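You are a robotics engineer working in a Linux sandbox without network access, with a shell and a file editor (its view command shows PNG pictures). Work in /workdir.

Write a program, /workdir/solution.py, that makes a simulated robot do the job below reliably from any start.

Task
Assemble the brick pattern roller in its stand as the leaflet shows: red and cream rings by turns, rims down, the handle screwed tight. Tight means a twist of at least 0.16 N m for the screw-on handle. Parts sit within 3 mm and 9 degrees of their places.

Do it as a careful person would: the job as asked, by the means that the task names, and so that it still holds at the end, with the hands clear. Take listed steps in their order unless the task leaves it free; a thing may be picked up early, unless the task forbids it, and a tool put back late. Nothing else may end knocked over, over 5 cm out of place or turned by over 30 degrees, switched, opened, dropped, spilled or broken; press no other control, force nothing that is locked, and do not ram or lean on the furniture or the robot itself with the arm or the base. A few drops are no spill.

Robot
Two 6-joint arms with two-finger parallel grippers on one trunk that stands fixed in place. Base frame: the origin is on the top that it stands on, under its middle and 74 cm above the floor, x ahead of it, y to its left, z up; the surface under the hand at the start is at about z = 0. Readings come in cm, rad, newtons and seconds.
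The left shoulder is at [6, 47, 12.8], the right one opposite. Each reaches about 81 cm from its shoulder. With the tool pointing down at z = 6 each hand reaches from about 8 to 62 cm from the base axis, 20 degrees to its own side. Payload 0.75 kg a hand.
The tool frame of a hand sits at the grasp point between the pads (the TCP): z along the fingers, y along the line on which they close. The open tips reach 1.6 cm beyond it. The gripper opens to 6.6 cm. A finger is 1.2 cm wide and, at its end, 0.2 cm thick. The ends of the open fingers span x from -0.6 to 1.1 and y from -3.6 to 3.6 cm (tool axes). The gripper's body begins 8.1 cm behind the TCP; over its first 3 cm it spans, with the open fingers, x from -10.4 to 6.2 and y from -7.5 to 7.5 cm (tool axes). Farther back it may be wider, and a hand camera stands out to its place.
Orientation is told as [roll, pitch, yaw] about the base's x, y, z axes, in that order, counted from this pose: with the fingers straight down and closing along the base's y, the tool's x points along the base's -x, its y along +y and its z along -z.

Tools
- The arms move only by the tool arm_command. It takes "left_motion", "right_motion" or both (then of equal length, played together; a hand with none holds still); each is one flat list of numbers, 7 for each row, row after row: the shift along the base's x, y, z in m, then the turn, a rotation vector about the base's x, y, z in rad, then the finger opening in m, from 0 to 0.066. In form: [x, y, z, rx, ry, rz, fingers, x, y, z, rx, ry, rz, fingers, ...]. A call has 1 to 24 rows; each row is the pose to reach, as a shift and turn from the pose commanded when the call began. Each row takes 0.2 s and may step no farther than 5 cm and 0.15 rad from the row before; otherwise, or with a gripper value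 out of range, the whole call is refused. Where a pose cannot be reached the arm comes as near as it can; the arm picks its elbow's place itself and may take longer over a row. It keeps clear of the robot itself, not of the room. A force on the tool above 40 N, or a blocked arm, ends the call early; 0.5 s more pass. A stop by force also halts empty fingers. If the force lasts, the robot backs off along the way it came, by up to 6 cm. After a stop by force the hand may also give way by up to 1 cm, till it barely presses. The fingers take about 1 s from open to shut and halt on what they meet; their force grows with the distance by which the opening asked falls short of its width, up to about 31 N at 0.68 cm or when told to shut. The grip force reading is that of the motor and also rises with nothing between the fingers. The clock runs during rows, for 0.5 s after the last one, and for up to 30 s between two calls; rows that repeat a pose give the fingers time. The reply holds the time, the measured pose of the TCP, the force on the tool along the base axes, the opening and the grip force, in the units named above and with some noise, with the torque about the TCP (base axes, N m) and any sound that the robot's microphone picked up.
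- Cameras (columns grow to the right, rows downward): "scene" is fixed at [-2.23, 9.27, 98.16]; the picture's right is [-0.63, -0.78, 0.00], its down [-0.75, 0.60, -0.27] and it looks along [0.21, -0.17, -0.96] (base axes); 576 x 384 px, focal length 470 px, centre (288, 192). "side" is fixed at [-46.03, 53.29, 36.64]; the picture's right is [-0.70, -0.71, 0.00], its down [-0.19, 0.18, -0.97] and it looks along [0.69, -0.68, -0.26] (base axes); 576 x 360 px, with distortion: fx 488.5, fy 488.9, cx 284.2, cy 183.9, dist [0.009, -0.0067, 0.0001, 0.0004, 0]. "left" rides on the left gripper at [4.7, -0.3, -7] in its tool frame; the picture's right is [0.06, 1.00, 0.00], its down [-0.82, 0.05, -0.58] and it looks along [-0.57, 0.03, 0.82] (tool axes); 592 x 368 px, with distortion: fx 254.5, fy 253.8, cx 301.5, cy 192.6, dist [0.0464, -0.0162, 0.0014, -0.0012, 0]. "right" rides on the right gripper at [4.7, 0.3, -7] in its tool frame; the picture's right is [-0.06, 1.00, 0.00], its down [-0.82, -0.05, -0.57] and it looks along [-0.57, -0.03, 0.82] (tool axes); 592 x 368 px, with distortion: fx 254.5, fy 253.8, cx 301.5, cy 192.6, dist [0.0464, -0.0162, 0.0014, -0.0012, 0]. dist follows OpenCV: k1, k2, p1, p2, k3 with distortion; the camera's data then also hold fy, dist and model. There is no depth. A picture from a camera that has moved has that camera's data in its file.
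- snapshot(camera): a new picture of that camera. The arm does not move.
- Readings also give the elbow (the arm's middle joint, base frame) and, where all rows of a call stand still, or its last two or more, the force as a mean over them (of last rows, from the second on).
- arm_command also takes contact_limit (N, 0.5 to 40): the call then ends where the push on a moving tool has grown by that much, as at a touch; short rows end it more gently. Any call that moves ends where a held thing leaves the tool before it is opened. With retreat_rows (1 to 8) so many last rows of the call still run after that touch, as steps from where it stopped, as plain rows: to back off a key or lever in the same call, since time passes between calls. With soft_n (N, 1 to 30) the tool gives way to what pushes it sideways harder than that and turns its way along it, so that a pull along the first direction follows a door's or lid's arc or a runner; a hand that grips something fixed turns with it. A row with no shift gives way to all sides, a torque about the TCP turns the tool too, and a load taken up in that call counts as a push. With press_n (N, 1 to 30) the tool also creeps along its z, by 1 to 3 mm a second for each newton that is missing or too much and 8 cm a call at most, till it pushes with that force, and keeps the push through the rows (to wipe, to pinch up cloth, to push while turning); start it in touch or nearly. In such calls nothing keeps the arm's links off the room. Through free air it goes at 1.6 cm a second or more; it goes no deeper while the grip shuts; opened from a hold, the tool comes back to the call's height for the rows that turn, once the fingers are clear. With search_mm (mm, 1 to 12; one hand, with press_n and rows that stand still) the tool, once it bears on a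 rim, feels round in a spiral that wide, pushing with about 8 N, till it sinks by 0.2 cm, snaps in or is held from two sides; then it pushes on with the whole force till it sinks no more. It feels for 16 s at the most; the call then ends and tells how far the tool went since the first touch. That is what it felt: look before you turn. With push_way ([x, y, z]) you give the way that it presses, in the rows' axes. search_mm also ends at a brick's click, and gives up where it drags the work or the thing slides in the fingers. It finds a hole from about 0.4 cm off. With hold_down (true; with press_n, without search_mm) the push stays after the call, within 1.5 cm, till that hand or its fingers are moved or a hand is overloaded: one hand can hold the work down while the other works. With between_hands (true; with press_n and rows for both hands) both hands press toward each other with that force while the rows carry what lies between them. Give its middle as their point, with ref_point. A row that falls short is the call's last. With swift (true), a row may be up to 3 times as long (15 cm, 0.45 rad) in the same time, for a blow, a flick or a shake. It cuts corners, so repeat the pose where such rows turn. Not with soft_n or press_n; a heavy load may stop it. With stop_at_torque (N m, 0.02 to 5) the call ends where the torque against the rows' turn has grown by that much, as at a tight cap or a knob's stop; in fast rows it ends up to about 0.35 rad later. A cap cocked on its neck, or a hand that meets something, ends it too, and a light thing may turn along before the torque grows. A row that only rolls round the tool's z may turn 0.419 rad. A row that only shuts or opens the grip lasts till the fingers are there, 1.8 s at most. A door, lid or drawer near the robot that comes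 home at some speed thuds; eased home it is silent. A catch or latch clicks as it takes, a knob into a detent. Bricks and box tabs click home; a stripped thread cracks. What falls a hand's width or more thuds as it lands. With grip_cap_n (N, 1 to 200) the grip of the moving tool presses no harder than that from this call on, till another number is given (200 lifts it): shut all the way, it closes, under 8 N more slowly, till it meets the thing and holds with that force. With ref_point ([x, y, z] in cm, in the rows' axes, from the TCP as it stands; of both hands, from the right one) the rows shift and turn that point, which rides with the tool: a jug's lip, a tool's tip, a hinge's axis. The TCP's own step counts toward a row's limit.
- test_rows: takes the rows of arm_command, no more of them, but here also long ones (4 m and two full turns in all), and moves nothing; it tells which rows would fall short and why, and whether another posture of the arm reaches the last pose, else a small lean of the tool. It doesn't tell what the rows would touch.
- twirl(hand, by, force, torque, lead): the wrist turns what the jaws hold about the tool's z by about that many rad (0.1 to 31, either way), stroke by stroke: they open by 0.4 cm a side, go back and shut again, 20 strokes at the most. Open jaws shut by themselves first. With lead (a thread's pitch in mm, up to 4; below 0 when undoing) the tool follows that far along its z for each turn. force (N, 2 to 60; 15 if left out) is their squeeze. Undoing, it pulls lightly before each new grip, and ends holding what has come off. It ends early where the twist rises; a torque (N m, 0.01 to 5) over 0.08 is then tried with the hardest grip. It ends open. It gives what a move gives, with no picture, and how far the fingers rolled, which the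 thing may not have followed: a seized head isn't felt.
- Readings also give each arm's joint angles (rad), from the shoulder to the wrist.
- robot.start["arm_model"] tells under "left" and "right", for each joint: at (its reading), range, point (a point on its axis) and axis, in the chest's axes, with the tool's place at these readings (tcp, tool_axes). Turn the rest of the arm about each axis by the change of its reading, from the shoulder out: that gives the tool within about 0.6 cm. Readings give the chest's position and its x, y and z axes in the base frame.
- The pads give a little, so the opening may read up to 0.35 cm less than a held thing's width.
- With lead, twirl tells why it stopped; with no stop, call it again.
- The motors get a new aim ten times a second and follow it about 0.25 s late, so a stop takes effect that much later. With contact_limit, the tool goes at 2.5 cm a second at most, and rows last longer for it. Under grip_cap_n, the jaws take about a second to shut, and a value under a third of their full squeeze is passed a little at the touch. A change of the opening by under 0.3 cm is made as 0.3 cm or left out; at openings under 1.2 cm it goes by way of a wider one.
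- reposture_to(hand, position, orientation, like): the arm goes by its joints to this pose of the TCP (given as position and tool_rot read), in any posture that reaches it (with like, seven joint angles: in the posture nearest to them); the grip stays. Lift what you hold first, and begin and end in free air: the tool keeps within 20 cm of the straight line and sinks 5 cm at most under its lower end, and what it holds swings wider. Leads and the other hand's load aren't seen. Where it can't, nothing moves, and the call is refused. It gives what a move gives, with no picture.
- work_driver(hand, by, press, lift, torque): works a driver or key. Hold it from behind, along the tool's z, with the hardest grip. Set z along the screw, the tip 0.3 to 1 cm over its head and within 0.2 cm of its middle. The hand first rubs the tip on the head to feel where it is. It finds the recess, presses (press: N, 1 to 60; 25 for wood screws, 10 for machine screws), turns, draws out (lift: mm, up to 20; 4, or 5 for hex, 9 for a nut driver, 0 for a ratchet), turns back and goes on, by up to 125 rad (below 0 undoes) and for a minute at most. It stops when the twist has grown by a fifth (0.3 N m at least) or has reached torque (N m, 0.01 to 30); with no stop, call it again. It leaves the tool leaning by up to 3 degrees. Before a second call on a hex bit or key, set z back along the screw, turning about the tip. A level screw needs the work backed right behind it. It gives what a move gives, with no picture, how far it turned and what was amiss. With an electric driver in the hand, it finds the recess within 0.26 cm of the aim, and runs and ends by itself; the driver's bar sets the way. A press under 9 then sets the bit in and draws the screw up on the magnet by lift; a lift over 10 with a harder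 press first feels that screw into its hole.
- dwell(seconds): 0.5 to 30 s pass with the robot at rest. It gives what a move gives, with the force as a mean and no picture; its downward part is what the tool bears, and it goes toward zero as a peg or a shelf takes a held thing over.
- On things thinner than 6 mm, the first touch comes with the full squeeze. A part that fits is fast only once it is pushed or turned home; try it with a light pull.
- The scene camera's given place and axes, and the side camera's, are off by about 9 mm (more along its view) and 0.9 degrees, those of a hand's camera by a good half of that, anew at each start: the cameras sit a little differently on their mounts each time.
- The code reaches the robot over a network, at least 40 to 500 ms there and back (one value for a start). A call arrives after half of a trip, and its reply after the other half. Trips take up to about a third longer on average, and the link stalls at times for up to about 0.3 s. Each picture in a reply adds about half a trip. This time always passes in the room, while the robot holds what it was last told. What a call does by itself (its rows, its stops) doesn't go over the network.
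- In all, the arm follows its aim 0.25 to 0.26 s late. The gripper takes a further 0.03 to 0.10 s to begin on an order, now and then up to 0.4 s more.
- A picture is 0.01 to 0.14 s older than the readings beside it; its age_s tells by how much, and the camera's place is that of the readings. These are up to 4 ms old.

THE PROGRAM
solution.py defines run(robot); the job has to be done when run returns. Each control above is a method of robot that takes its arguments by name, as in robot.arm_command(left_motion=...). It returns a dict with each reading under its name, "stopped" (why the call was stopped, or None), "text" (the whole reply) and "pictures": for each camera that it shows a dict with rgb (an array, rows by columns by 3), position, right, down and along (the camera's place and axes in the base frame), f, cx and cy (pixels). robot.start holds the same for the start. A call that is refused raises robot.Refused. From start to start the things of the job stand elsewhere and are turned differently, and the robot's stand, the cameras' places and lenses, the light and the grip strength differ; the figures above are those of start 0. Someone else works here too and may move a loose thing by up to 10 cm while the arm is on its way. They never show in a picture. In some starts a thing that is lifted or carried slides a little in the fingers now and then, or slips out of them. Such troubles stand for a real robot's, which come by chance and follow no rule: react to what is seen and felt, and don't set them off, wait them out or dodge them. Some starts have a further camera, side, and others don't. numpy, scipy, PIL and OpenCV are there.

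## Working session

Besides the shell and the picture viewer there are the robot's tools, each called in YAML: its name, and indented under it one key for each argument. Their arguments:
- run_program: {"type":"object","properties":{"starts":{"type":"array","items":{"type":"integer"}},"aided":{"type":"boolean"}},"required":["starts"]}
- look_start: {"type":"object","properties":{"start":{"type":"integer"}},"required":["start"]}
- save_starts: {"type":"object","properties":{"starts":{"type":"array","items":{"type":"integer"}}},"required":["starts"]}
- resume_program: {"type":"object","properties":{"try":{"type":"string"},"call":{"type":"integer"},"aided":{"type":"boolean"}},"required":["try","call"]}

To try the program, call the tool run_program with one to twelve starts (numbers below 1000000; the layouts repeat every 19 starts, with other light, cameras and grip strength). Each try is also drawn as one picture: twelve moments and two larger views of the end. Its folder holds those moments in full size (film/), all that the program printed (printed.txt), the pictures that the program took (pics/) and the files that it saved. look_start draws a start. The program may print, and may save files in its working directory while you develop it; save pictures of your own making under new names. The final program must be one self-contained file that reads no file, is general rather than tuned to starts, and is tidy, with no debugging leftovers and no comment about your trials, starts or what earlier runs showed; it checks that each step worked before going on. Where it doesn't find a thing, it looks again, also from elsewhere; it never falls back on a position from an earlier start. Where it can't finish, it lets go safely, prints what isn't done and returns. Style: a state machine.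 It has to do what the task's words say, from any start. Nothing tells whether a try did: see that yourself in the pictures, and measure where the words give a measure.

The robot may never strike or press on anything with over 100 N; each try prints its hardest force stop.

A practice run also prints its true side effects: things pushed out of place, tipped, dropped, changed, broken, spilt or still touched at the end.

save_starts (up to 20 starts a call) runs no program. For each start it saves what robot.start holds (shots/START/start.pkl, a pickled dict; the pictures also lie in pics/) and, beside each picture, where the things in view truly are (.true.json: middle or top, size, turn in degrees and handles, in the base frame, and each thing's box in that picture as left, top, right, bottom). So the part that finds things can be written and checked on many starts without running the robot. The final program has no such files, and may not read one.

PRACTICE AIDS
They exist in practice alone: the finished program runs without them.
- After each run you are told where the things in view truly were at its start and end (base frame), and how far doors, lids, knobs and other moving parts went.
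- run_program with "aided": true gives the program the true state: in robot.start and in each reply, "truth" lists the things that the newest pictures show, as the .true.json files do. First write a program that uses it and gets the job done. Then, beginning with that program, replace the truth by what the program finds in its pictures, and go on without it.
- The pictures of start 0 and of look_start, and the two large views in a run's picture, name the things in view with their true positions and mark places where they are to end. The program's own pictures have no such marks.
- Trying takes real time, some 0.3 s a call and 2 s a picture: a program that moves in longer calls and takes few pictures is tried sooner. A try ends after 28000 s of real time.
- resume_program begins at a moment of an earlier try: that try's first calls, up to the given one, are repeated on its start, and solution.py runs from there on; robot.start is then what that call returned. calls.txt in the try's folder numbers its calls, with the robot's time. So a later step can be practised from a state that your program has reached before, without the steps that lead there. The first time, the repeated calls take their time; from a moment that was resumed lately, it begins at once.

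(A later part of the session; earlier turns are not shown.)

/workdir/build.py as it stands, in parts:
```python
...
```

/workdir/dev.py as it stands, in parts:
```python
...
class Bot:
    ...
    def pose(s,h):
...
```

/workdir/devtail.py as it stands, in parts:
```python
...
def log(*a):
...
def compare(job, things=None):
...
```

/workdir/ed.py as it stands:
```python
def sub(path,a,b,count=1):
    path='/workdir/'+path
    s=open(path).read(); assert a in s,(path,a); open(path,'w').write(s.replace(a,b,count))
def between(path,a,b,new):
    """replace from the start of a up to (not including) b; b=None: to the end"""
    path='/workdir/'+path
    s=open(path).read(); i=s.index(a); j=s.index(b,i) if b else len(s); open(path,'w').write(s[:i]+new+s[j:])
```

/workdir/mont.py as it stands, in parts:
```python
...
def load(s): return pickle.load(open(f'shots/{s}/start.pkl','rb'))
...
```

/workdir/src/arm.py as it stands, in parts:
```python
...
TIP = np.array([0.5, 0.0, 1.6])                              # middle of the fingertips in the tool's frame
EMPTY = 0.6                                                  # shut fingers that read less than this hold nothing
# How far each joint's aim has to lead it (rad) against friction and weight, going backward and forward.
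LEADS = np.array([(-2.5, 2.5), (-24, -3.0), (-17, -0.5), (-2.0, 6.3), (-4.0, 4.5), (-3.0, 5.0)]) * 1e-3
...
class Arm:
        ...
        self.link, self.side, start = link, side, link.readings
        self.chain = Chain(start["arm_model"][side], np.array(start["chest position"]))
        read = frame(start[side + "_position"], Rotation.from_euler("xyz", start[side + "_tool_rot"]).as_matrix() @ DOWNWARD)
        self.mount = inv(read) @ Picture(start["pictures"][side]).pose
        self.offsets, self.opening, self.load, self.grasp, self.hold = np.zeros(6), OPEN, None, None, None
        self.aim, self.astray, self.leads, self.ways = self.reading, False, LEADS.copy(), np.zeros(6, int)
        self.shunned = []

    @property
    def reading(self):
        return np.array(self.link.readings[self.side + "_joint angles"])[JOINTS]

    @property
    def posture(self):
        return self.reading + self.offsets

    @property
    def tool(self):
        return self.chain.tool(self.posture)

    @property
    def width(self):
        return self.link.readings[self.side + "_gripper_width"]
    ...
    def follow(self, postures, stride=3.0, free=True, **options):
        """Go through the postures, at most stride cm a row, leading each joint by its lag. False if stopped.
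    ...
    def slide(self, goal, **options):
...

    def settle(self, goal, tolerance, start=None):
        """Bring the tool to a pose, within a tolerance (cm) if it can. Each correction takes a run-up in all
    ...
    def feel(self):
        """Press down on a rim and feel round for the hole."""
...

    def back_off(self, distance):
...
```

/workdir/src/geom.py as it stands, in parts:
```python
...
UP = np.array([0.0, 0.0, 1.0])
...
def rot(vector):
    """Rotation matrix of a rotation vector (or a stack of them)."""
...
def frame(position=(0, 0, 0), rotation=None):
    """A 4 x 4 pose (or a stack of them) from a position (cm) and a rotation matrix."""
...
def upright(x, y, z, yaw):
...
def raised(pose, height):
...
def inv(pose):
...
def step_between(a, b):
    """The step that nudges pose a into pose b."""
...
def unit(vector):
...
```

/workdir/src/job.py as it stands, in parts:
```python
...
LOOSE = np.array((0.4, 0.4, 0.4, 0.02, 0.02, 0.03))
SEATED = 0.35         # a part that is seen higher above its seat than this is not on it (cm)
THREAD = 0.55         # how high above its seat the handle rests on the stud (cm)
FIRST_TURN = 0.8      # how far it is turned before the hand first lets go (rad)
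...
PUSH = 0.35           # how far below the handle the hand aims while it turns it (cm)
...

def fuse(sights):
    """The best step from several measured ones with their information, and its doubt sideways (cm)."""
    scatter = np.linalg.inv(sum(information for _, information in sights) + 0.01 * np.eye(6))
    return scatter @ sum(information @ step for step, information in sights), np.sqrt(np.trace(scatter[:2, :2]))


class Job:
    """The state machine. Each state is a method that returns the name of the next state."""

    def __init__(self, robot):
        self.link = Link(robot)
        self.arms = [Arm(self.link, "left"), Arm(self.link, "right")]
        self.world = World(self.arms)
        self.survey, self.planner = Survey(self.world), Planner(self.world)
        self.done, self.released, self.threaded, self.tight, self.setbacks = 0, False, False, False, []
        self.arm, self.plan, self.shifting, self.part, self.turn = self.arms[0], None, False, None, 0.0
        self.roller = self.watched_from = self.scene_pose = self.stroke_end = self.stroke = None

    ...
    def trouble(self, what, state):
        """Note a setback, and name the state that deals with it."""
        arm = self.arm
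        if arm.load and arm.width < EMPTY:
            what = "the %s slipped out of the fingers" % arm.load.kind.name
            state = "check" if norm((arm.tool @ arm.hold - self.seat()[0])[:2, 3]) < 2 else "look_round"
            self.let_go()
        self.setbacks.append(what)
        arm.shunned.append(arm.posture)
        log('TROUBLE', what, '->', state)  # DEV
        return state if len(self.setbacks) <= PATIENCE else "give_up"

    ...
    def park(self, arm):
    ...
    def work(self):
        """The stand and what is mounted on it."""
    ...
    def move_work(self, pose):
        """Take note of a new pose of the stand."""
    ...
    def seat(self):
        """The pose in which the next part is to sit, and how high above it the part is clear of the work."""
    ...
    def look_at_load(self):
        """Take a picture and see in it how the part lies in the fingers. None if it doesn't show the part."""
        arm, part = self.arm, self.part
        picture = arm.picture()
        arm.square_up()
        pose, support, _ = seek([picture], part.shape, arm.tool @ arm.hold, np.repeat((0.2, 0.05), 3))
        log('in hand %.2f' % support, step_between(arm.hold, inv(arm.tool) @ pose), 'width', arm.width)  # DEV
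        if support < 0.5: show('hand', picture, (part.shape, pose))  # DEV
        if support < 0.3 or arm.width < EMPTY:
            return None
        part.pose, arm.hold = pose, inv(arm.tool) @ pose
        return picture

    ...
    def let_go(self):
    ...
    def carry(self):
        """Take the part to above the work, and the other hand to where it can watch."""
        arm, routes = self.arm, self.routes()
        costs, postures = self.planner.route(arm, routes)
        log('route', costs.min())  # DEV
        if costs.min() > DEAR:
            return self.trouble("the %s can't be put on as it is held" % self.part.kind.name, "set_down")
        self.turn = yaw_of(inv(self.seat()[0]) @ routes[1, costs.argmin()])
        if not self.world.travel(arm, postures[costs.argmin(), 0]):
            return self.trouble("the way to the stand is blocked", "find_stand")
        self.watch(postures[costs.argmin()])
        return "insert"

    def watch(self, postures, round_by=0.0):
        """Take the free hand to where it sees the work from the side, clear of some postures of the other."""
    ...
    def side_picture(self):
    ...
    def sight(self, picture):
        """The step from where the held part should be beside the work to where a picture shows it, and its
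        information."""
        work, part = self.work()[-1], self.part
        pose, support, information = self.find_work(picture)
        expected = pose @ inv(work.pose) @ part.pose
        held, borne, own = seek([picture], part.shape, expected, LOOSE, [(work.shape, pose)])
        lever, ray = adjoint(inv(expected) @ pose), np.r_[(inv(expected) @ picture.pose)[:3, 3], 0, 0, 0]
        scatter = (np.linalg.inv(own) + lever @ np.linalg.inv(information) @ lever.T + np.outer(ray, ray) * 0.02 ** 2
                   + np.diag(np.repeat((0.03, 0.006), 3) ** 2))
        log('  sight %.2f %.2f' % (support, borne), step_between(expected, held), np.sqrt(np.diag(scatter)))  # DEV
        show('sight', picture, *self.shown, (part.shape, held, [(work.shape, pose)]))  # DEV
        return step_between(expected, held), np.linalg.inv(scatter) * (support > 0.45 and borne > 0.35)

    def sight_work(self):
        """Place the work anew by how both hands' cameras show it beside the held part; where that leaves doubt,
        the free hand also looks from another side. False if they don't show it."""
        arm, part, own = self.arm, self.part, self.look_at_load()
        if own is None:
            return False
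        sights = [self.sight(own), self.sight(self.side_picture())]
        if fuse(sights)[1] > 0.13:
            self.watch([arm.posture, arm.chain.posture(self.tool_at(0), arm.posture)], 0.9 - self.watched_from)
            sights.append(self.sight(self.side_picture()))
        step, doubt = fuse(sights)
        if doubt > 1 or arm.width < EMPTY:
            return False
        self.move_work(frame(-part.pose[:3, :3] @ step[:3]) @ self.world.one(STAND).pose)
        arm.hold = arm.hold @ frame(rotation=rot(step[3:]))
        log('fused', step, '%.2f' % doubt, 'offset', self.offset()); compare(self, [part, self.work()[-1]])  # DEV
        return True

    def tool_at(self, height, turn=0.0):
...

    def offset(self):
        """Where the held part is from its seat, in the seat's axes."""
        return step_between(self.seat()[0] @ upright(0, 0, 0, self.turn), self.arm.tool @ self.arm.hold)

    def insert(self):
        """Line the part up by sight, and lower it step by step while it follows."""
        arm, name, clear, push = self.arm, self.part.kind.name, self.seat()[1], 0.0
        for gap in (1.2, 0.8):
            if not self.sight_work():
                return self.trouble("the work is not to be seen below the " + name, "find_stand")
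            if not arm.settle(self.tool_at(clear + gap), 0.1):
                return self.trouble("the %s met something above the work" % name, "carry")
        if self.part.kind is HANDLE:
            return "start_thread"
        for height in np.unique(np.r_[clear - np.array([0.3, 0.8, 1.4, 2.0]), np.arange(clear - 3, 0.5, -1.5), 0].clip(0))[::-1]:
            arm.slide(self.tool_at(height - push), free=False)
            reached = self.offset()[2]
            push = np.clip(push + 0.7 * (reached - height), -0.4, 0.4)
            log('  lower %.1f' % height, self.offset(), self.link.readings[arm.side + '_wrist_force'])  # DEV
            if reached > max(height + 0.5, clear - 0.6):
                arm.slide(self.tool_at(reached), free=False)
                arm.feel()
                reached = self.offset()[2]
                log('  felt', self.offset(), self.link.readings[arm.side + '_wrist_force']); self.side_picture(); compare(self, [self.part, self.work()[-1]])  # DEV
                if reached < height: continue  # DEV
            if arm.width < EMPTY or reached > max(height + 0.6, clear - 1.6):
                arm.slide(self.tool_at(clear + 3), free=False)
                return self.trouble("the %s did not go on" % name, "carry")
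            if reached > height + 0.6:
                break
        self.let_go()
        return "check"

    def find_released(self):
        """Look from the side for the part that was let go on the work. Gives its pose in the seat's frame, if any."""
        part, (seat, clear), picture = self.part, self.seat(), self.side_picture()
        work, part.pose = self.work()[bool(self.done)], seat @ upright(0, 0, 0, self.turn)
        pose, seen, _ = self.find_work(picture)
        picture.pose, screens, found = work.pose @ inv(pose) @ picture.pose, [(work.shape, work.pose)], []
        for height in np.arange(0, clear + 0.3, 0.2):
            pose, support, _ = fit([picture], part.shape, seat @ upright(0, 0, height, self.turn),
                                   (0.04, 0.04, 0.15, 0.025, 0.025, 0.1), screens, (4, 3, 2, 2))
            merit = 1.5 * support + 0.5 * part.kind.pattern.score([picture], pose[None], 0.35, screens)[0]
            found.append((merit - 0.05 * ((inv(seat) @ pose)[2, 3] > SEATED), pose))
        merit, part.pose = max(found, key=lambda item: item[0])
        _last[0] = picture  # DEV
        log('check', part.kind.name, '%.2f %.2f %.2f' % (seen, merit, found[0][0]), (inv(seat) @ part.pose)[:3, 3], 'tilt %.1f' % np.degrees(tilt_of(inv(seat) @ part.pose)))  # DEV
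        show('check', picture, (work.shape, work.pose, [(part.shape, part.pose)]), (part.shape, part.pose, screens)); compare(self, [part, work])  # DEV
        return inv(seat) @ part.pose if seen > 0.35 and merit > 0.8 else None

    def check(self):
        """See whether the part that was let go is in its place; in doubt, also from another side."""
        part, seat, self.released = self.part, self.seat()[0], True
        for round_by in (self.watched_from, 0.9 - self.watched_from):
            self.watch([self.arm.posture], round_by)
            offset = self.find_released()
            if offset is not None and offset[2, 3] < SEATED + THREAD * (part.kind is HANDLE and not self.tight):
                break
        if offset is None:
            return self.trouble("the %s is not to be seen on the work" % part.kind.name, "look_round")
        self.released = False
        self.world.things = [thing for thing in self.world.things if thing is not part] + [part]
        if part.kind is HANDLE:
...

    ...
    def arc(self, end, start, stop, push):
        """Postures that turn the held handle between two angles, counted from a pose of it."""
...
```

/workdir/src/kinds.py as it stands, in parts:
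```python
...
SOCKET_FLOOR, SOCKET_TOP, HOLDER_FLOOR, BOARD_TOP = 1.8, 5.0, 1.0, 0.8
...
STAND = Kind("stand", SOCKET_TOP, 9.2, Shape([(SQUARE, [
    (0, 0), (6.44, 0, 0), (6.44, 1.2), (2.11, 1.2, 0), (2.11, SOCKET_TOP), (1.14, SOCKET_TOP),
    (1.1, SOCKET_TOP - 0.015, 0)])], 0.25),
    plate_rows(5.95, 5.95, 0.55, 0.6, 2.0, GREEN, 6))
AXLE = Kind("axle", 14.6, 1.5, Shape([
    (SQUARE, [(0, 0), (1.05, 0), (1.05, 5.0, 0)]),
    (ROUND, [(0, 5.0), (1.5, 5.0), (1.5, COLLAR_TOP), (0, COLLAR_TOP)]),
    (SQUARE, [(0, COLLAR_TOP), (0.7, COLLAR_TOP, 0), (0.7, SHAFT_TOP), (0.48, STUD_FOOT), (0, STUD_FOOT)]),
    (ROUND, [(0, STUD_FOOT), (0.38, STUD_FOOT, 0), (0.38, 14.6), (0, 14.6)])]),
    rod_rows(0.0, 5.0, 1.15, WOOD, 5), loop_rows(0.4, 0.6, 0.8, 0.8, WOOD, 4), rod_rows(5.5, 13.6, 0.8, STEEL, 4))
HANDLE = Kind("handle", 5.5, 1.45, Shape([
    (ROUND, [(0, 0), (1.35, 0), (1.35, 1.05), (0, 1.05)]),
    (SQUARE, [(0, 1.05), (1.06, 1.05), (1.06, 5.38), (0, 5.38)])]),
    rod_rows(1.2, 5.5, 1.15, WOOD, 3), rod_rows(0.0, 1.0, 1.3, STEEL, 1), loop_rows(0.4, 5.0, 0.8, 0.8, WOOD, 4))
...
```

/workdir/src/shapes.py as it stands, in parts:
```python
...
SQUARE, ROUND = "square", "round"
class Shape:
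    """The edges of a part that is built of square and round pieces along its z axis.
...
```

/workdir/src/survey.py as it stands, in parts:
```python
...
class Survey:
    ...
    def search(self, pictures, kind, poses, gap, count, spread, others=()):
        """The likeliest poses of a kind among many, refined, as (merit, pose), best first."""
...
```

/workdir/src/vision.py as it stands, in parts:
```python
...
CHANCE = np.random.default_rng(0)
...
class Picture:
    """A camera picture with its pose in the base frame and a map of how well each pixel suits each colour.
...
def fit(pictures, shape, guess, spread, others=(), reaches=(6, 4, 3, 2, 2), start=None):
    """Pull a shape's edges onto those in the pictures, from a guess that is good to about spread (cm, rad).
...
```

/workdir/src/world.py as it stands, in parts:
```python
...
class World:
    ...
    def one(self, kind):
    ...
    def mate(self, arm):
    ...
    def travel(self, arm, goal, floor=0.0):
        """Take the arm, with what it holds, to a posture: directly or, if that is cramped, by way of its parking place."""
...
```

```bash
cd /workdir && python - <<'E'
import pickle,cv2,numpy as np
ims=[]
for n in (4,5,7,8):
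    d=pickle.load(open('runs/031_start12/s%03d.pkl'%n,'rb'))
    im=((d['rgb']/255)**0.55*255).astype(np.uint8)[110:210,255:345][::-1,::-1]
    ims.append(cv2.resize(im,None,fx=5,fy=5,interpolation=cv2.INTER_CUBIC)[...,::-1])
cv2.imwrite('v/m.png',np.hstack(ims))
E
cat src/shapes.py
```

```text
from geom import *

SQUARE, ROUND = "square", "round"


class Shape:
    """The edges of a part that is built of square and round pieces along its z axis.

    A piece is (kind, profile); a profile runs through (half width, z) points with the material on its
    left: outward along the bottom, up the side, inward along the top and down into a hole. A third
    number gives the weight of the edge at that point. bore is the half width of a square hole to look into.
    """

    def __init__(self, pieces, spacing=0.2, aspect=1.0, bore=0.0):
        self.pieces, self.spacing, self.rows, self.cylinders, self.solids = pieces, spacing, [], [], []
        self.stretch, self.bore = np.array([aspect, 1.0, 1.0]), bore
        for kind, profile in pieces:
            self._add_piece(kind, [(p + (1.0,))[:3] for p in profile])
        rows = np.vstack(self.rows)
        self.points, self.tangents = rows[:, :3] * self.stretch, rows[:, 3:6]
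        self.normals, self.weights = (rows[:, 6:9], rows[:, 9:12]), rows[:, 12]
        self.low, self.high = self.points.min(0), self.points.max(0)

    def joined(self, other, height):
        """This shape together with another that sits at a height on the same axis."""
        return Shape(self.pieces + [(kind, [(p[0], p[1] + height) + p[2:] for p in profile]) for kind, profile in other.pieces])

    def _add_piece(self, kind, profile):
        normals = [unit((b[1] - a[1], a[0] - b[0])) for a, b in zip(profile, profile[1:])]
        for (half, z, weight), before, after in zip(profile[1:], normals, normals[1:] + normals[-1:]):
            if half > 0 and weight > 0:
                self._add_rim(kind, half, z, before, after, weight)
        for a, b, normal in zip(profile, profile[1:], normals):
            if b[1] <= a[1]:
                continue
            self.solids.append((kind, min(a[0], b[0]) - 0.03, a[1] + 0.02, b[1] - 0.02))
            if kind == ROUND:
                self.cylinders.append((a[0], b[0], a[1], b[1]))
                continue
            for turn in (rot((0, 0, k * np.pi / 2)) for k in range(4)):
                ends = [turn @ (p[0], p[0], p[1]) for p in (a, b)]
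                self._add_line(*ends, turn @ (normal[0], 0, normal[1]), turn @ (0, normal[0], normal[1]), 1.0)

    def _add_rim(self, kind, half, z, before, after, weight):
        if kind == SQUARE:
            for turn in (rot((0, 0, k * np.pi / 2)) for k in range(4)):
                self._add_line(turn @ (half, -half, z), turn @ (half, half, z),
                               turn @ (before[0], 0, before[1]), turn @ (after[0], 0, after[1]), weight)
            return
        angles = np.linspace(0, 2 * np.pi, max(12, int(2 * np.pi * half / self.spacing)), endpoint=False)
        c, s, one = np.cos(angles), np.sin(angles), np.ones_like(angles)
        self.rows.append(np.column_stack([
            half * c, half * s, z * one, -s, c, 0 * one, before[0] * c, before[0] * s, before[1] * one,
            after[0] * c, after[0] * s, after[1] * one, weight * one]))

    def _add_line(self, a, b, first, second, weight):
        count = int(np.linalg.norm(b - a) / self.spacing)
        if count:
            share = ((np.arange(count) + 0.75) / (count + 0.5))[:, None]
            rest = np.tile(np.r_[unit(b - a), first, second, weight], (count, 1))
            self.rows.append(np.hstack([a + share * (b - a), rest]))

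    def hides(self, points, eye, margin=0.0):
        """Which of the points (in the shape's frame) the shape covers, seen from eye."""
        points = points / self.stretch
        rays = eye / self.stretch - points
        rays[np.abs(rays) < 1e-9] = 1e-9
        hidden = np.zeros(len(points), bool)
        in_bore = (np.abs(points[:, :2]).max(1) < self.bore) * ((np.sign(rays) * self.bore - points) / rays)[:, :2].min(1)
        for kind, half, z0, z1 in self.solids:
            half += margin
            cuts = (np.array([[z0 - margin], [z1 + margin]]) - points[:, 2]) / rays[:, 2]
            near, far = np.maximum(cuts.min(0), in_bore), np.minimum(cuts.max(0), 1)
            if kind == SQUARE:
                for k in (0, 1):
                    cuts = (np.array([[-half], [half]]) - points[:, k]) / rays[:, k]
                    near, far = np.maximum(near, cuts.min(0)), np.minimum(far, cuts.max(0))
            else:
                a = (rays[:, :2] ** 2).sum(1)
                middle = -(rays[:, :2] * points[:, :2]).sum(1) / a
                room = middle ** 2 - ((points[:, :2] ** 2).sum(1) - half ** 2) / a
                reach = np.sqrt(np.maximum(room, 0))
                near, far = np.maximum(near, middle - reach), np.minimum(far, middle + reach)
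            hidden |= far > near + 1e-6
        return hidden

    def distance(self, points):
        """How far each point (in the shape's frame) lies outside the shape."""
        result = np.full(points.shape[:-1], np.inf)
        x, y, z = np.abs(points[..., 0]), np.abs(points[..., 1]), points[..., 2]
        for kind, half, z0, z1 in self.solids:
            gaps = [x - half * self.stretch[0], y - half] if kind == SQUARE else [np.hypot(x, y) - half]
            gaps = np.array(gaps + [np.maximum(z0 - z, z - z1)])
            result = np.minimum(result, np.linalg.norm(np.maximum(gaps, 0), axis=0) + np.minimum(gaps.max(0), 0))
        return result

    def outline(self, eye):
        """Points, tangents and weights of the edges that show from eye (in the shape's frame)."""
        rays = eye - self.points
        rays /= np.linalg.norm(rays, axis=1)[:, None]
        facing = np.maximum(*((rays * n).sum(1) for n in self.normals)) > 0.05
        points, tangents, weights = [self.points[facing]], [self.tangents[facing]], [self.weights[facing]]
        distance, bearing = np.hypot(eye[0], eye[1]), np.arctan2(eye[1], eye[0])
        for r0, r1, z0, z1 in self.cylinders:
            count = int((z1 - z0) / self.spacing)
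            if not count or distance < 1.3 * max(r0, r1):
                continue
            share = (np.arange(count) + 0.5) / count
            radius = r0 + share * (r1 - r0)
            for side in (-1, 1):
                angle = bearing + side * np.arccos(r0 / distance)
                points.append(np.column_stack([radius * np.cos(angle), radius * np.sin(angle),
                                               z0 + share * (z1 - z0)]))
                tangents.append(np.tile(UP, (count, 1)))
                weights.append(np.ones(count))
        points, tangents, weights = np.vstack(points), np.vstack(tangents), np.concatenate(weights)
        seen = ~self.hides(points, eye)
        return points[seen], tangents[seen], weights[seen]
```

View /workdir/v/m.png

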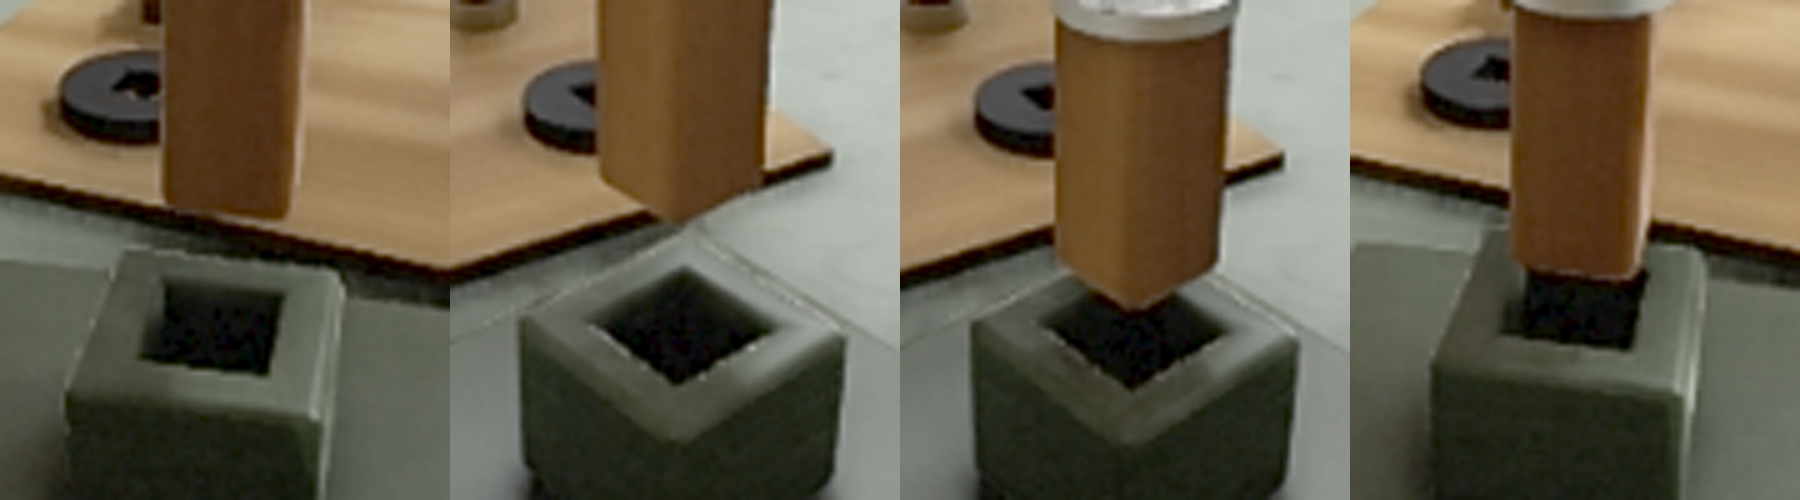

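```bash
cd /workdir && python - <<'E'
from ed import *
between('src/arm.py', '    def feel(self):', '    def back_off(self, distance):', '')
between('src/job.py', '            if reached > max(height + 0.5, clear - 0.6):', '            if arm.width < EMPTY or reached > max(height + 0.6, clear - 1.6):', '')
E
python build.py; echo "031_start12/ck057.pkl none" > resume.txt; cat > patch.py <<'E'
def go(self):
    arm, clear = self.arm, self.seat()[1]
    self.sight_work(); arm.settle(self.tool_at(clear + 1.0), 0.1)
    for x in (0, -0.15, 0.15, -0.3, 0.3):
        for y in (0, -0.15, 0.15, -0.3, 0.3):
            at = lambda h: self.seat()[0] @ upright(x, y, h, self.turn) @ inv(arm.hold)
            arm.settle(at(clear + 0.5), 0.12)
            arm.slide(at(clear - 0.2), free=False); a = self.offset()
            arm.slide(at(clear - 0.8), free=False); b = self.offset()
            self.side_picture()
            T = [t for t in self.link.shot['truth'] if 'roller axle' in t['name']]
            log('TAP', x, y, a[:3], b[:3], 'IN' if b[2] < clear - 0.55 else '--', self.link.readings[arm.side + '_wrist_force'][2], T and (T[0]['centre'], T[0]['tilt']))
            arm.slide(at(clear + 1.2), free=False)
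go(job)
E
```

```text
1896 lines
```

resume_program:
  try: "031_start12"
  call: 57
  aided: true

```text
start 12: the program ran to its end; ended at 344 s after 224 calls; force stops 0; side effects: rol axle is still touched; picture: runs/033_start12/film.png
truly, at the start (base frame, cm): roller stand middle [23.0, -9.5, 2.5], turned -80.0 degrees; roller axle middle [43.8, -29.1, 5.5], turned 177.0 degrees; end disc middle [16.5, -24.0, 1.3], turned -90.0 degrees; red pattern ring middle [16.0, 16.0, 1.4], turned -90.0 degrees; cream pattern ring middle [24.5, 7.0, 1.4], turned -90.0 degrees; red pattern ring middle [15.0, 9.1, 1.4], turned 134.0 degrees; cream pattern ring middle [32.4, 18.0, 1.4], turned -59.0 degrees; red pattern ring middle [24.5, 16.0, 1.4], turned -90.0 degrees; cream pattern ring middle [35.6, 9.1, 1.4], turned 66.0 degrees; end disc middle [30.5, -24.0, 1.3], turned -90.0 degrees; screw-on handle middle [16.5, -33.0, 3.6], turned -90.0 degrees; ring parts board middle [24.5, 11.5, 0.4], turned -90.0 degrees; roller leaflet middle [52.4, -7.9, 13.3], turned -86.0 degrees; axle parts board middle [24.5, -28.5, 1.9], turned -90.0 degrees; grey trial tile middle [56.0, -46.5, 0.4], turned -99.0 degrees
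truly, at the end (base frame, cm): roller stand middle [23.0, -9.5, 2.5], turned -80.0 degrees; roller axle middle [23.2, -9.6, 13.8], turned -80.0 degrees; end disc middle [16.5, -24.0, 1.3], turned -90.0 degrees; red pattern ring middle [16.0, 16.0, 1.4], turned -90.0 degrees; cream pattern ring middle [24.5, 7.0, 1.4], turned -90.0 degrees; red pattern ring middle [15.0, 9.1, 1.4], turned 134.0 degrees; cream pattern ring middle [32.4, 18.0, 1.4], turned -59.0 degrees; red pattern ring middle [24.5, 16.0, 1.4], turned -90.0 degrees; cream pattern ring middle [35.6, 9.1, 1.4], turned 66.0 degrees; end disc middle [30.5, -24.0, 1.3], turned -90.0 degrees; screw-on handle middle [16.5, -33.0, 3.6], turned -90.0 degrees; ring parts board middle [24.5, 11.5, 0.4], turned -90.0 degrees; axle parts board middle [24.5, -28.5, 1.9], turned -90.0 degrees; roller leaflet middle [52.5, -7.9, 13.3], turned -86.0 degrees
```

```bash
cd /workdir && grep -E "TAP|fused|truth" runs/033_start12/log.txt | sed 's/  */ /g' | cut -c1-150
```

```text
132 fused [-0.098 -0.007 -0.109 0.004 0.003 0.033] 0.07 offset [-0.423 0.246 5.776 0.007 0.001 0.02 ]
132 truth axle [ 22.8 -10. 14.8] err [0.28 0.06 0.08] yaw -79.0 err -0.9 tilt 0.3/0
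132 truth stand [23. -9.5 2.5] err [ 0.19 0.02 -0.06] yaw -80.0 err 0.8 tilt 0.1/0
148 TAP 0 0 [ 0.069 -0.134 3.093] [ 0.147 -0.196 2.557] IN 2.9 ([23.0, -9.4, 11.6], 1)
154 TAP 0 -0.15 [-0.051 -0.104 3.2 ] [-0.057 -0.071 2.562] IN 3.8 ([22.9, -9.7, 11.6], 1)
165 TAP 0 0.15 [ 0.237 -0.116 3.267] [ 0.398 -0.182 3.187] -- 9.5 ([23.0, -9.2, 12.3], 1)
176 TAP 0 -0.3 [-0.188 -0.144 3.142] [-0.108 -0.138 2.58 ] IN 3.3 ([22.9, -9.7, 11.6], 1)
182 TAP 0 0.3 [ 0.364 -0.048 3.251] [ 0.712 -0.208 3.235] -- 10.0 ([22.9, -9.0, 12.3], 1)
191 TAP -0.15 0 [0.052 0.043 3.161] [ 0.012 -0.103 2.591] IN 3.6 ([22.9, -9.6, 11.7], 0)
201 TAP -0.15 -0.15 [-0.094 0.037 3.133] [-0.074 -0.02 2.496] IN 3.9 ([22.9, -9.6, 11.6], 1)
212 TAP -0.15 0.15 [0.324 0.109 3.244] [ 0.514 -0.079 3.171] -- 10.2 ([22.8, -9.2, 12.3], 1)
216 TAP -0.15 -0.3 [-0.283 0.045 3.179] [-0.205 -0.075 2.529] IN 3.0 ([22.9, -9.8, 11.7], 2)
228 TAP -0.15 0.3 [0.323 0.061 3.226] [ 0.608 -0.062 3.158] -- 10.0 ([22.8, -9.1, 12.3], 2)
234 TAP 0.15 0 [ 0.169 -0.268 3.392] [ 0.499 -0.278 3.336] -- 12.3 ([23.1, -9.2, 12.2], 2)
238 TAP 0.15 -0.15 [ 0.044 -0.231 3.479] [ 0.496 -0.251 3.377] -- 11.4 ([23.1, -9.3, 12.2], 3)
245 TAP 0.15 0.15 [ 0.34 -0.188 3.377] [ 0.711 -0.131 3.196] -- 10.1 ([22.9, -9.1, 12.2], 7)
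251 TAP 0.15 -0.3 [-0.262 -0.26 3.272] [ 0.048 -0.228 3.301] -- 10.7 ([23.1, -9.8, 12.2], 9)
262 TAP 0.15 0.3 [ 0.405 -0.15 3.181] [ 0.824 -0.272 3.119] -- 9.2 ([23.0, -9.0, 12.1], 12)
266 TAP -0.3 0 [0.267 0.177 3.311] [0.512 0.085 3.318] -- 11.8 ([22.8, -9.5, 12.3], 14)
277 TAP -0.3 -0.15 [-0.168 0.08 3.229] [0.328 0.12 3.191] -- 10.4 ([22.8, -9.7, 12.3], 18)
285 TAP -0.3 0.15 [0.152 0.126 3.149] [0.599 0.071 3.068] -- 9.4 ([22.7, -9.5, 12.2], 21)
296 TAP -0.3 -0.3 [-0.239 0.199 3.02 ] [-0.291 0.134 2.325] IN 4.4 ([22.8, -10.2, 11.5], 23)
307 TAP -0.3 0.3 [0.342 0.205 3.051] [0.548 0.268 2.89 ] -- 7.7 ([22.6, -9.5, 12.1], 24)
316 TAP 0.3 0 [ 0.032 -0.461 2.942] [-0.011 -0.427 2.473] IN 3.0 ([23.3, -9.8, 11.6], 25)
324 TAP 0.3 -0.15 [-0.16 -0.25 3.086] [-0.177 -0.386 2.528] IN 3.4 ([23.3, -10.0, 11.7], 25)
331 TAP 0.3 0.15 [ 0.139 -0.249 3.048] [ 0.084 -0.316 2.5 ] IN 3.8 ([23.3, -9.8, 11.7], 25)
336 TAP 0.3 -0.3 [-0.317 -0.286 3.025] [-0.301 -0.22 2.545] IN 2.9 ([23.3, -10.2, 11.7], 25)
342 TAP 0.3 0.3 [ 0.179 -0.284 2.936] [ 0.148 -0.386 2.534] IN 3.6 ([23.2, -9.8, 11.7], 25)
```

```bash
cd /workdir && cat > t10.py <<'E'
import sys, glob, pickle, re
sys.path.insert(0, 'src')
import builtins; builtins.log = lambda *a: None
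from kinds import *
np.set_printoptions(precision=2, suppress=True, linewidth=200)
def load(f):
    d = pickle.load(open(f, 'rb'))
    p = Picture(dict(rgb=d['rgb'], f=d['f'], fy=d['fy'], cx=d['cx'], cy=d['cy'], dist=d['dist'], position=(0, 0, 0), along=(0, 0, 1), right=(1, 0, 0)))
    p.pose = d['pose']; p.free = np.unpackbits(d['free'])[:p.free.size].reshape(p.free.shape)
    return p, d['items']
SOCKET = Shape([(SQUARE, [(0, 1.2), (2.11, 1.2, 0), (2.11, SOCKET_TOP), (1.14, SOCKET_TOP), (1.1, SOCKET_TOP - 0.015, 0)])], 0.15)
GRIP = Shape(AXLE.shape.pieces[:2], 0.15)
if __name__ == '__main__':
  for run in sys.argv[1:]:
    for f in sorted(glob.glob('runs/%s/s0*.pkl' % run))[:18]:
        p, items = load(f)
        if len(items[0][0]) > 1: break
        stand, axle = items[0][1], items[1][1]
        if fit([p], STAND.shape, stand, np.full(6, 1e-3), [(AXLE.shape, axle)], (2,))[1] < 0.3: continue
        s2, sup, _ = fit([p], SOCKET, stand, (0.2, 0.2, 0.2, 0.01, 0.01, 0.02), [(AXLE.shape, axle)], (4, 3, 2, 2))
        a2, sup2, _ = fit([p], GRIP, axle, (0.2, 0.2, 0.2, 0.01, 0.01, 0.02), [(STAND.shape, stand)], (4, 3, 2, 2))
        top = lambda s: (s @ frame(5 * UP))[:3, 3]
        ray = unit(top(stand) - p.pose[:3, 3]); h = unit(np.cross(ray, UP)); v = np.cross(h, ray); B = np.array([h, v, ray])
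        print(f[-8:-4], 'ray', ray, 'rel', B @ (axle[:3, 3] - top(stand)), 'socket moves', B @ (top(s2) - top(stand)), '%.2f' % sup, 'foot moves', B @ (a2[:3, 3] - axle[:3, 3]), '%.2f' % sup2)
E
export OMP_NUM_THREADS=1; python t10.py 031_start12 031_start16
```

```text
s004 ray [ 0.27 -0.75 -0.6 ] rel [ 0.26  2.29 -1.68] socket moves [ 0.02 -0.01 -0.2 ] 0.73 foot moves [0.01 0.01 0.08] 0.74
s005 ray [-0.44 -0.67 -0.6 ] rel [-0.11  2.35 -1.11] socket moves [ 0.02  0.02 -0.06] 0.60 foot moves [-0.    0.03  0.26] 0.74
s007 ray [-0.44 -0.67 -0.6 ] rel [-0.01  1.16  0.22] socket moves [-0.02 -0.05  0.43] 0.54 foot moves [0.   0.03 0.28] 0.65
s008 ray [ 0.26 -0.76 -0.59] rel [ 0.09  1.04 -1.04] socket moves [ 0.02 -0.07 -0.34] 0.72 foot moves [0.01 0.01 0.12] 0.71
s010 ray [ 0.08 -0.5  -0.86] rel [ 0.2   2.22 -2.3 ] socket moves [ 0.05 -0.05 -0.21] 0.64 foot moves [-0.01  0.05  0.26] 0.78
s011 ray [-0.38 -0.58 -0.72] rel [-0.48  2.64 -1.03] socket moves [-0.09 -0.    0.21] 0.51 foot moves [-0.01  0.05  0.28] 0.66
s013 ray [-0.38 -0.58 -0.72] rel [ 0.04  0.81 -0.78] socket moves [-0.   -0.02  0.1 ] 0.60 foot moves [-0.01  0.01  0.23] 0.68
s014 ray [ 0.33 -0.68 -0.65] rel [ 0.14  0.87 -1.16] socket moves [ 0.03 -0.04  0.19] 0.61 foot moves [ 0.01 -0.    0.01] 0.76
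s016 ray [ 0.14 -0.72 -0.68] rel [ 0.14  2.43 -1.8 ] socket moves [ 0.01 -0.01 -0.11] 0.70 foot moves [-0.    0.03  0.11] 0.76
s017 ray [-0.23 -0.8  -0.56] rel [-0.06  2.51 -0.92] socket moves [ 0.04 -0.06 -0.18] 0.61 foot moves [-0.02  0.03  0.09] 0.75
s019 ray [-0.24 -0.79 -0.56] rel [-0.29  1.11  0.34] socket moves [-0.16 -0.03  0.4 ] 0.52 foot moves [-0.02  0.01  0.17] 0.74
s020 ray [ 0.2  -0.8  -0.56] rel [-0.04  0.88 -0.77] socket moves [-0.01 -0.21 -0.25] 0.69 foot moves [0.   0.01 0.15] 0.74
s005 ray [ 0.05 -0.82 -0.57] rel [ 0.09  1.99 -1.35] socket moves [ 0.01 -0.02  0.16] 0.61 foot moves [-0.01 -0.01 -0.05] 0.69
s006 ray [-0.49 -0.64 -0.59] rel [-0.04  2.22 -1.83] socket moves [-0.02  0.   -0.29] 0.71 foot moves [-0.02  0.02  0.17] 0.76
s008 ray [-0.5  -0.63 -0.6 ] rel [-0.34  1.26 -1.17] socket moves [-0.11 -0.04 -0.14] 0.68 foot moves [-0.02  0.02  0.25] 0.74
s009 ray [ 0.04 -0.81 -0.58] rel [-0.22  1.17 -0.54] socket moves [ 0.02 -0.04  0.22] 0.68 foot moves [-0.04  0.1   0.41] 0.70
s011 ray [ 0.05 -0.85 -0.53] rel [ 0.25  2.49 -0.74] socket moves [ 0.02 -0.04 -0.01] 0.64 foot moves [-0.02  0.03  0.26] 0.73
s012 ray [-0.5  -0.73 -0.46] rel [-0.02  2.65 -1.1 ] socket moves [-0.03 -0.03 -0.19] 0.74 foot moves [-0.02  0.04  0.23] 0.74
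s014 ray [-0.5  -0.73 -0.46] rel [0.08 1.23 0.83] socket moves [ 0.04 -0.01  0.32] 0.63 foot moves [-0.01  0.03  0.2 ] 0.74
s015 ray [ 0.06 -0.89 -0.45] rel [0.11 1.1  0.15] socket moves [ 0.04 -0.05  0.11] 0.68 foot moves [-0.02  0.03  0.26] 0.71
```

```bash
cd /workdir && cat > lo.py <<'E'
import sys, glob, re, numpy as np
np.set_printoptions(precision=2, suppress=True, linewidth=200)
def arr(s): return np.array([float(x) for x in s.replace(',', ' ').split()])
R = {}
for n in sys.argv[1:]:
    for d in sorted(glob.glob('/workdir/runs/%s_*' % n)):
        seq = []
        for l in open(d + '/log.txt'):
            m = re.search(r'STATE (\w+) call \d+ done (\d+)', l)
            if m:
                if seq: R.setdefault(('axle' if done == 0 else 'handle' if done == 9 else 'ring', m.group(1)), []).append((d.split('_')[-1], seq))
                seq, done = [], int(m.group(2))
            m = re.match(r'\d+   (lower (\S+)|turned) \[(.*?)\] \[(.*?)\]', l)
            if m: o = arr(m.group(3)); seq.append((o[2] - float(m.group(2) or 0), np.hypot(*o[:2]), arr(m.group(4))[2], o[0], o[1]))
for k, r in R.items():
    print(k, len(r))
    for j in range(4):
        v = np.array([s[j] for _, s in r if len(s) > j])
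        if len(v): print('   step', j, 'lag', np.percentile(v[:, 0], (0, 10, 50, 90, 100)), 'lat', np.percentile(v[:, 1], (50, 90, 100)), 'F', np.percentile(v[:, 2], (50, 90, 100)))
    v = np.array([s[-1] for _, s in r]); print('   last lag', np.percentile(v[:, 0], (0, 10, 50, 90, 100)), 'lat', np.percentile(v[:, 1], (50, 90, 100)), 'F', np.percentile(v[:, 2], (50, 90, 100)))
for n, s in R.get(('axle', 'carry'), []): print(n, np.array(s)[:, 3:].ravel())
E
python lo.py 028 029 030 031
```

```text
('axle', 'check') 19
   step 0 lag [-0.07 -0.02  0.1   0.2   0.29] lat [0.09 0.14 0.15] F [3.1  5.82 6.  ]
   step 1 lag [-0.09 -0.06  0.05  0.4   0.56] lat [0.09 0.18 0.2 ] F [ 3.7   4.96 10.  ]
   step 2 lag [-0.47 -0.26  0.02  0.2   0.34] lat [0.08 0.17 0.24] F [3.2 3.6 3.9]
   step 3 lag [-0.18 -0.09 -0.    0.16  0.3 ] lat [0.08 0.19 0.22] F [3.3  5.12 5.6 ]
   last lag [-0.04 -0.02  0.13  0.3   0.42] lat [0.16 0.21 0.24] F [ 5.4  9.  10.4]
('ring', 'check') 146
   step 0 lag [-0.19 -0.08  0.03  0.18  0.54] lat [0.07 0.15 0.26] F [4.1  5.05 5.7 ]
   step 1 lag [-0.59 -0.2   0.02  0.15  0.37] lat [0.08 0.16 0.28] F [4.4 5.1 6.3]
   step 2 lag [-0.65 -0.14 -0.    0.15  0.4 ] lat [0.09 0.14 0.2 ] F [4.4 5.3 7.1]
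   step 3 lag [-0.72 -0.17 -0.02  0.16  0.41] lat [0.09 0.16 0.26] F [ 4.4  5.3 10.8]
   last lag [-0.15 -0.06  0.03  0.15  0.64] lat [0.1  0.18 0.31] F [ 5.    7.85 12.5 ]
('handle', 'check') 18
   step 0 lag [-0.11 -0.03  0.06  0.2   0.71] lat [0.1  0.16 0.46] F [ 4.2  6.2 13.6]
   step 1 lag [0.58 0.63 0.68 0.79 0.8 ] lat [0.11 0.34 1.05] F [ 9.6 18.8 19. ]
   step 2 lag [0.67 0.71 0.77 0.88 0.95] lat [0.1  0.27 0.86] F [ 7.95  9.9  10.7 ]
   last lag [0.67 0.71 0.77 0.88 0.95] lat [0.1  0.27 0.86] F [ 7.95  9.9  10.7 ]
('axle', 'carry') 7
   step 0 lag [0.08 0.09 0.18 0.31 0.31] lat [0.09 0.24 0.27] F [5.5  6.62 7.4 ]
   step 1 lag [0.5  0.53 0.68 0.79 0.83] lat [0.35 0.54 0.56] F [10.5  12.12 13.2 ]
   step 2 lag [1.07 1.08 1.09 1.1  1.1 ] lat [0.77 0.85 0.86] F [15.65 15.69 15.7 ]
   last lag [0.66 0.67 0.76 1.08 1.1 ] lat [0.52 0.75 0.86] F [11.4  15.64 15.7 ]
('axle', 'give_up') 1
   step 0 lag [0.44 0.44 0.44 0.44 0.44] lat [0.04 0.04 0.04] F [6. 6. 6.]
   step 1 lag [0.87 0.87 0.87 0.87 0.87] lat [0.44 0.44 0.44] F [13.4 13.4 13.4]
   last lag [0.87 0.87 0.87 0.87 0.87] lat [0.44 0.44 0.44] F [13.4 13.4 13.4]
('ring', 'carry') 1
   step 0 lag [-0.02 -0.02 -0.02 -0.02 -0.02] lat [0.1 0.1 0.1] F [4.7 4.7 4.7]
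   step 1 lag [0.07 0.07 0.07 0.07 0.07] lat [0.02 0.02 0.02] F [4.5 4.5 4.5]
   step 2 lag [0.34 0.34 0.34 0.34 0.34] lat [0.19 0.19 0.19] F [8.7 8.7 8.7]
   step 3 lag [0.91 0.91 0.91 0.91 0.91] lat [0.4 0.4 0.4] F [16.3 16.3 16.3]
   last lag [0.91 0.91 0.91 0.91 0.91] lat [0.4 0.4 0.4] F [16.3 16.3 16.3]
start4 [ 0.09 -0.03  0.24 -0.2 ]
start12 [-0.01 -0.03  0.34 -0.09]
start12 [0.03 0.   0.56 0.01]
start12 [-0.03 -0.22  0.3  -0.25  0.77 -0.39]
start12 [ 0.26 -0.09  0.52 -0.02]
start12 [-0.01  0.02  0.21 -0.05  0.67 -0.12]
start16 [-0.02 -0.09  0.15 -0.16]
```

```bash
cd /workdir && cp -r src src_031 && python - <<'E'
from ed import *
J='src/job.py'
between(J, 'def fuse(sights):', 'class Job:', '''def fuse(sights):
    """The best step from several measured ones with their information, leaving out one that is far from the
    rest. Gives it with its doubt sideways (cm), and whether all agree."""
    options = []
    for left_out in range(-1, len(sights)):
        rest = [sight for k, sight in enumerate(sights) if k != left_out]
        scatter = np.linalg.inv(sum(information for _, information in rest) + 0.01 * np.eye(6))
        best = scatter @ sum((information @ step for step, information in rest), np.zeros(6))
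        misfit = sum((step - best) @ information @ (step - best) for step, information in rest)
        options.append((misfit + OUTLIER * (left_out >= 0), best, np.sqrt(np.trace(scatter[:2, :2])), left_out < 0))
    log('  misfits', np.array([option[0] for option in options]))  # DEV
    return min(options, key=lambda option: option[0])[1:]


''')
sub(J, '''SEATED = 0.35 ''', '''UNSEEN = np.array((0.35, 0.35, 0.15, 0.03, 0.03, 0.06))    # doubt about the held part's place beside the work (cm, rad),
SEEN = np.array((0.12, 0.12, 0.12, 0.015, 0.015, 0.025))   # before and after a look at them both
OUTLIER = 20          # the chi square beyond which a sight is left out
SEATED = 0.35 ''')
sub(J, '''        """The step from where the held part should be beside the work to where a picture shows it, and its
        information."""''', '''        """A list of the step from where the held part should be beside the work to where it is, with its
        information, if a picture shows both."""''')
sub(J, 'np.repeat((0.03, 0.006), 3)', 'np.repeat((0.05, 0.012), 3)')
sub(J, 'return step_between(expected, held), np.linalg.inv(scatter) * (support > 0.45 and borne > 0.35)', 'return [(step_between(expected, held), np.linalg.inv(scatter))] if support > 0.45 and borne > 0.35 else []')
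between(J, '    def sight_work(self):', '    def offset(self):', '''    def sight_work(self, spread):
        """Place the work anew by how both hands' cameras show it beside the held part; where that leaves doubt,
        the free hand also looks from another side. False if they don't show it."""
        arm, part, before, own = self.arm, self.part, self.arm.hold, self.look_at_load()
        if own is None:
            return False
        sights = [(step_between(arm.hold, before), np.diag(1 / spread ** 2))] + self.sight(own) + self.sight(self.side_picture())
        step, doubt, agreed = fuse(sights)
        if doubt > 0.14 or not agreed:
            self.watch([arm.posture, arm.chain.posture(self.tool_at(0), arm.posture)], ROUND_BY - self.watched_from)
            sights += self.sight(self.side_picture())
            step, doubt, _ = fuse(sights)
        if len(sights) < 2 or doubt > 1 or not arm.holding:
            return False
        self.move_work(frame(-part.pose[:3, :3] @ step[:3]) @ self.world.one(STAND).pose)
        arm.hold = arm.hold @ frame(rotation=rot(step[3:]))
        log('fused', step, '%.2f' % doubt, 'offset', self.offset()); compare(self, [part, self.work()[-1]])  # DEV
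        return True

    def tool_at(self, height, aside=(0, 0, 0)):
        return frame(aside) @ self.seat()[0] @ upright(0, 0, height, self.turn) @ inv(self.arm.hold)

''')
sub(J, 'THREAD = 0.55 ', 'ROUND_BY = 1.1        # how far round the work the free hand goes for a second view (rad)\nTHREAD = 0.55 ')
sub(J, '(self.watched_from, 0.9 - self.watched_from)', '(self.watched_from, ROUND_BY - self.watched_from)')
between(J, '    def insert(self):', '    def find_released(self):', '''    def insert(self):
        """Line the part up over the work by sight.

        At a touch the hand gives way forward, so it aims a little short; after setbacks also a little off at random.
        """
        arm, name, clear = self.arm, self.part.kind.name, self.seat()[1]
        short = 0.015 * (arm.hold[:3, 2] @ arm.hold[:3, 3]) * arm.tool[:3, 2]
        self.aside = (short + CHANCE.normal(size=3) * 0.1 * (len(self.setbacks) > 1)) * (1, 1, 0)
        for gap, spread in ((1.4, UNSEEN), (0.8, SEEN)):
            if not self.sight_work(spread):
                return self.trouble("the work is not to be seen below the " + name, "find_stand")
            if not arm.settle(self.tool_at(clear + gap, self.aside), 0.1):
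                return self.trouble("the %s met something above the work" % name, "carry")
        return "start_thread" if self.part.kind is HANDLE else "lower"

    def lift_off(self, what):
        """Lift the part clear of the work for another try."""
        self.arm.slide(raised(self.arm.tool, self.seat()[1] + 3 - self.offset()[2]), free=False)
        return self.trouble("the %s %s" % (self.part.kind.name, what), "carry")

    def lower(self):
        """Lower the part step by step while it follows. The axle is let go only once it is seen in its socket."""
        arm, clear, push = self.arm, self.seat()[1], 0.0
        for height in np.unique(np.r_[clear - np.array([0.3, 0.8, 1.4, 2.0]), np.arange(clear - 3, 0.5, -1.5), 0].clip(0))[::-1]:
            arm.slide(self.tool_at(height - push, self.aside * (height > clear - 1)), free=False)
            reached = self.offset()[2]
            push = np.clip(push + 0.7 * (reached - height), -0.4, 0.4)
            log('  lower %.1f' % height, self.offset(), self.link.readings[arm.side + '_wrist_force'])  # DEV
            if not arm.holding or reached > max(height + 0.55, clear - 1.6):
                return self.lift_off("did not go on")
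            if reached > height + 0.6:
                break
        if self.part.kind is AXLE:
            offset = self.find_mounted()
            if offset is None or offset[2, 3] > clear - 1.5:
                return self.lift_off("is not to be seen in its socket")
        self.let_go()
        return "check"

''')
sub(J, '''    def find_released(self):
        """Look from the side for the part that was let go on the work. Gives its pose in the seat's frame, if any."""''', '''    def find_mounted(self):
        """Look from the side for the part on the work. Gives its pose in the seat's frame, if it is there."""''')
sub(J, 'offset = self.find_released()', 'offset = self.find_mounted()')
sub(J, '''        if not self.world.travel(arm, postures[costs.argmin(), 0]):
            return self.trouble("the way to the stand is blocked", "find_stand")
''', '''        above = postures[costs.argmin(), 0]
        if not ((np.abs(above - arm.posture).max() < 0.5 or self.park(self.world.mate(arm))) and self.world.travel(arm, above)):
            return self.trouble("the way to the stand is blocked", "find_stand")
''')
sub(J, 'if arm.load and arm.width < EMPTY:', 'if arm.load and not arm.holding:')
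sub(J, 'if support < 0.3 or arm.width < EMPTY:', 'if support < 0.3 or not arm.holding:')
sub(J, 'self.stroke_end = self.stroke = None', 'self.aside = self.stroke_end = self.stroke = None')
sub('src/arm.py', '''EMPTY = 0.6                                                  # shut fingers that read less than this hold nothing
''', '')
sub('src/arm.py', '''    @property
    def twist(self):''', '''    @property
    def holding(self):
        """Whether the shut fingers are still as wide as the part that they took."""
        return self.width > self.grasp.width - 0.7

    @property
    def twist(self):''')
E
grep -n EMPTY src/*.py; grep -h "in hand" runs/03[01]_*/log.txt | awk '{print $NF}' | sort -n | uniq -c | awk '{printf "%s:%s ", $2, $1}'
python build.py; echo "031_start17/ck389.pkl none" > resume.txt; cat > patch.py <<'E'
def go(self):
    arm, (seat, clear) = self.arm, self.seat()
    log(self.insert())
    def T():
        self.side_picture()
        return [(t['centre'], t['yaw'], t['tilt']) for t in self.link.shot['truth'] if 'roller axle' in t['name'] or 'handle' in t['name']]
    for x, y in ((0, 0), (0.2, 0), (-0.2, 0), (0, 0.2), (0, -0.2), (0.35, 0), (-0.35, 0), (0, 0.35), (0, -0.35), (0.5, 0), (0, 0.5)):
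        self.sight_work(SEEN)
        seat = self.seat()[0]
        arm.settle(self.tool_at(clear + 0.6, (x, y, 0)), 0.1)
        for height in (clear + 0.2, THREAD - PUSH - 0.15):
            arm.slide(self.tool_at(height, (x, y, 0)), free=False)
        log('TAP', x, y, self.offset()[:3], self.link.readings[arm.side + '_wrist_force'][2], T())
        end = frame((x, y, 0)) @ seat @ upright(0, 0, THREAD, self.turn)
        arm.follow(self.arc(end, 0, -FIRST_TURN, PUSH + 0.15), free=False)
        log('   TURNED', self.offset()[:3], self.link.readings[arm.side + '_wrist_force'][2], T())
        arm.follow(self.arc(end, -FIRST_TURN, 0.3, 0.1), free=False)
        arm.slide(self.tool_at(clear + 1.5), free=False)
        log('   LIFTED', T())
go(job)
E
```

```text
1.33:14 1.34:12 1.35:14 1.36:17 1.37:3 2.06:3 2.07:6 2.08:17 2.09:7 2.1:3 2.11:6 2.14:2 2.15:2 2.16:2 4.4:2 4.41:3 4.42:20 4.43:56 4.44:71 4.45:15 4.46:25 4.47:7 4.48:18 4.49:9 4.5:25 4.51:3 4.71:3 4.72:23 4.73:10 4.74:19 4.75:14 4.76:3 4.78:6 4.79:6 1930 lines
```

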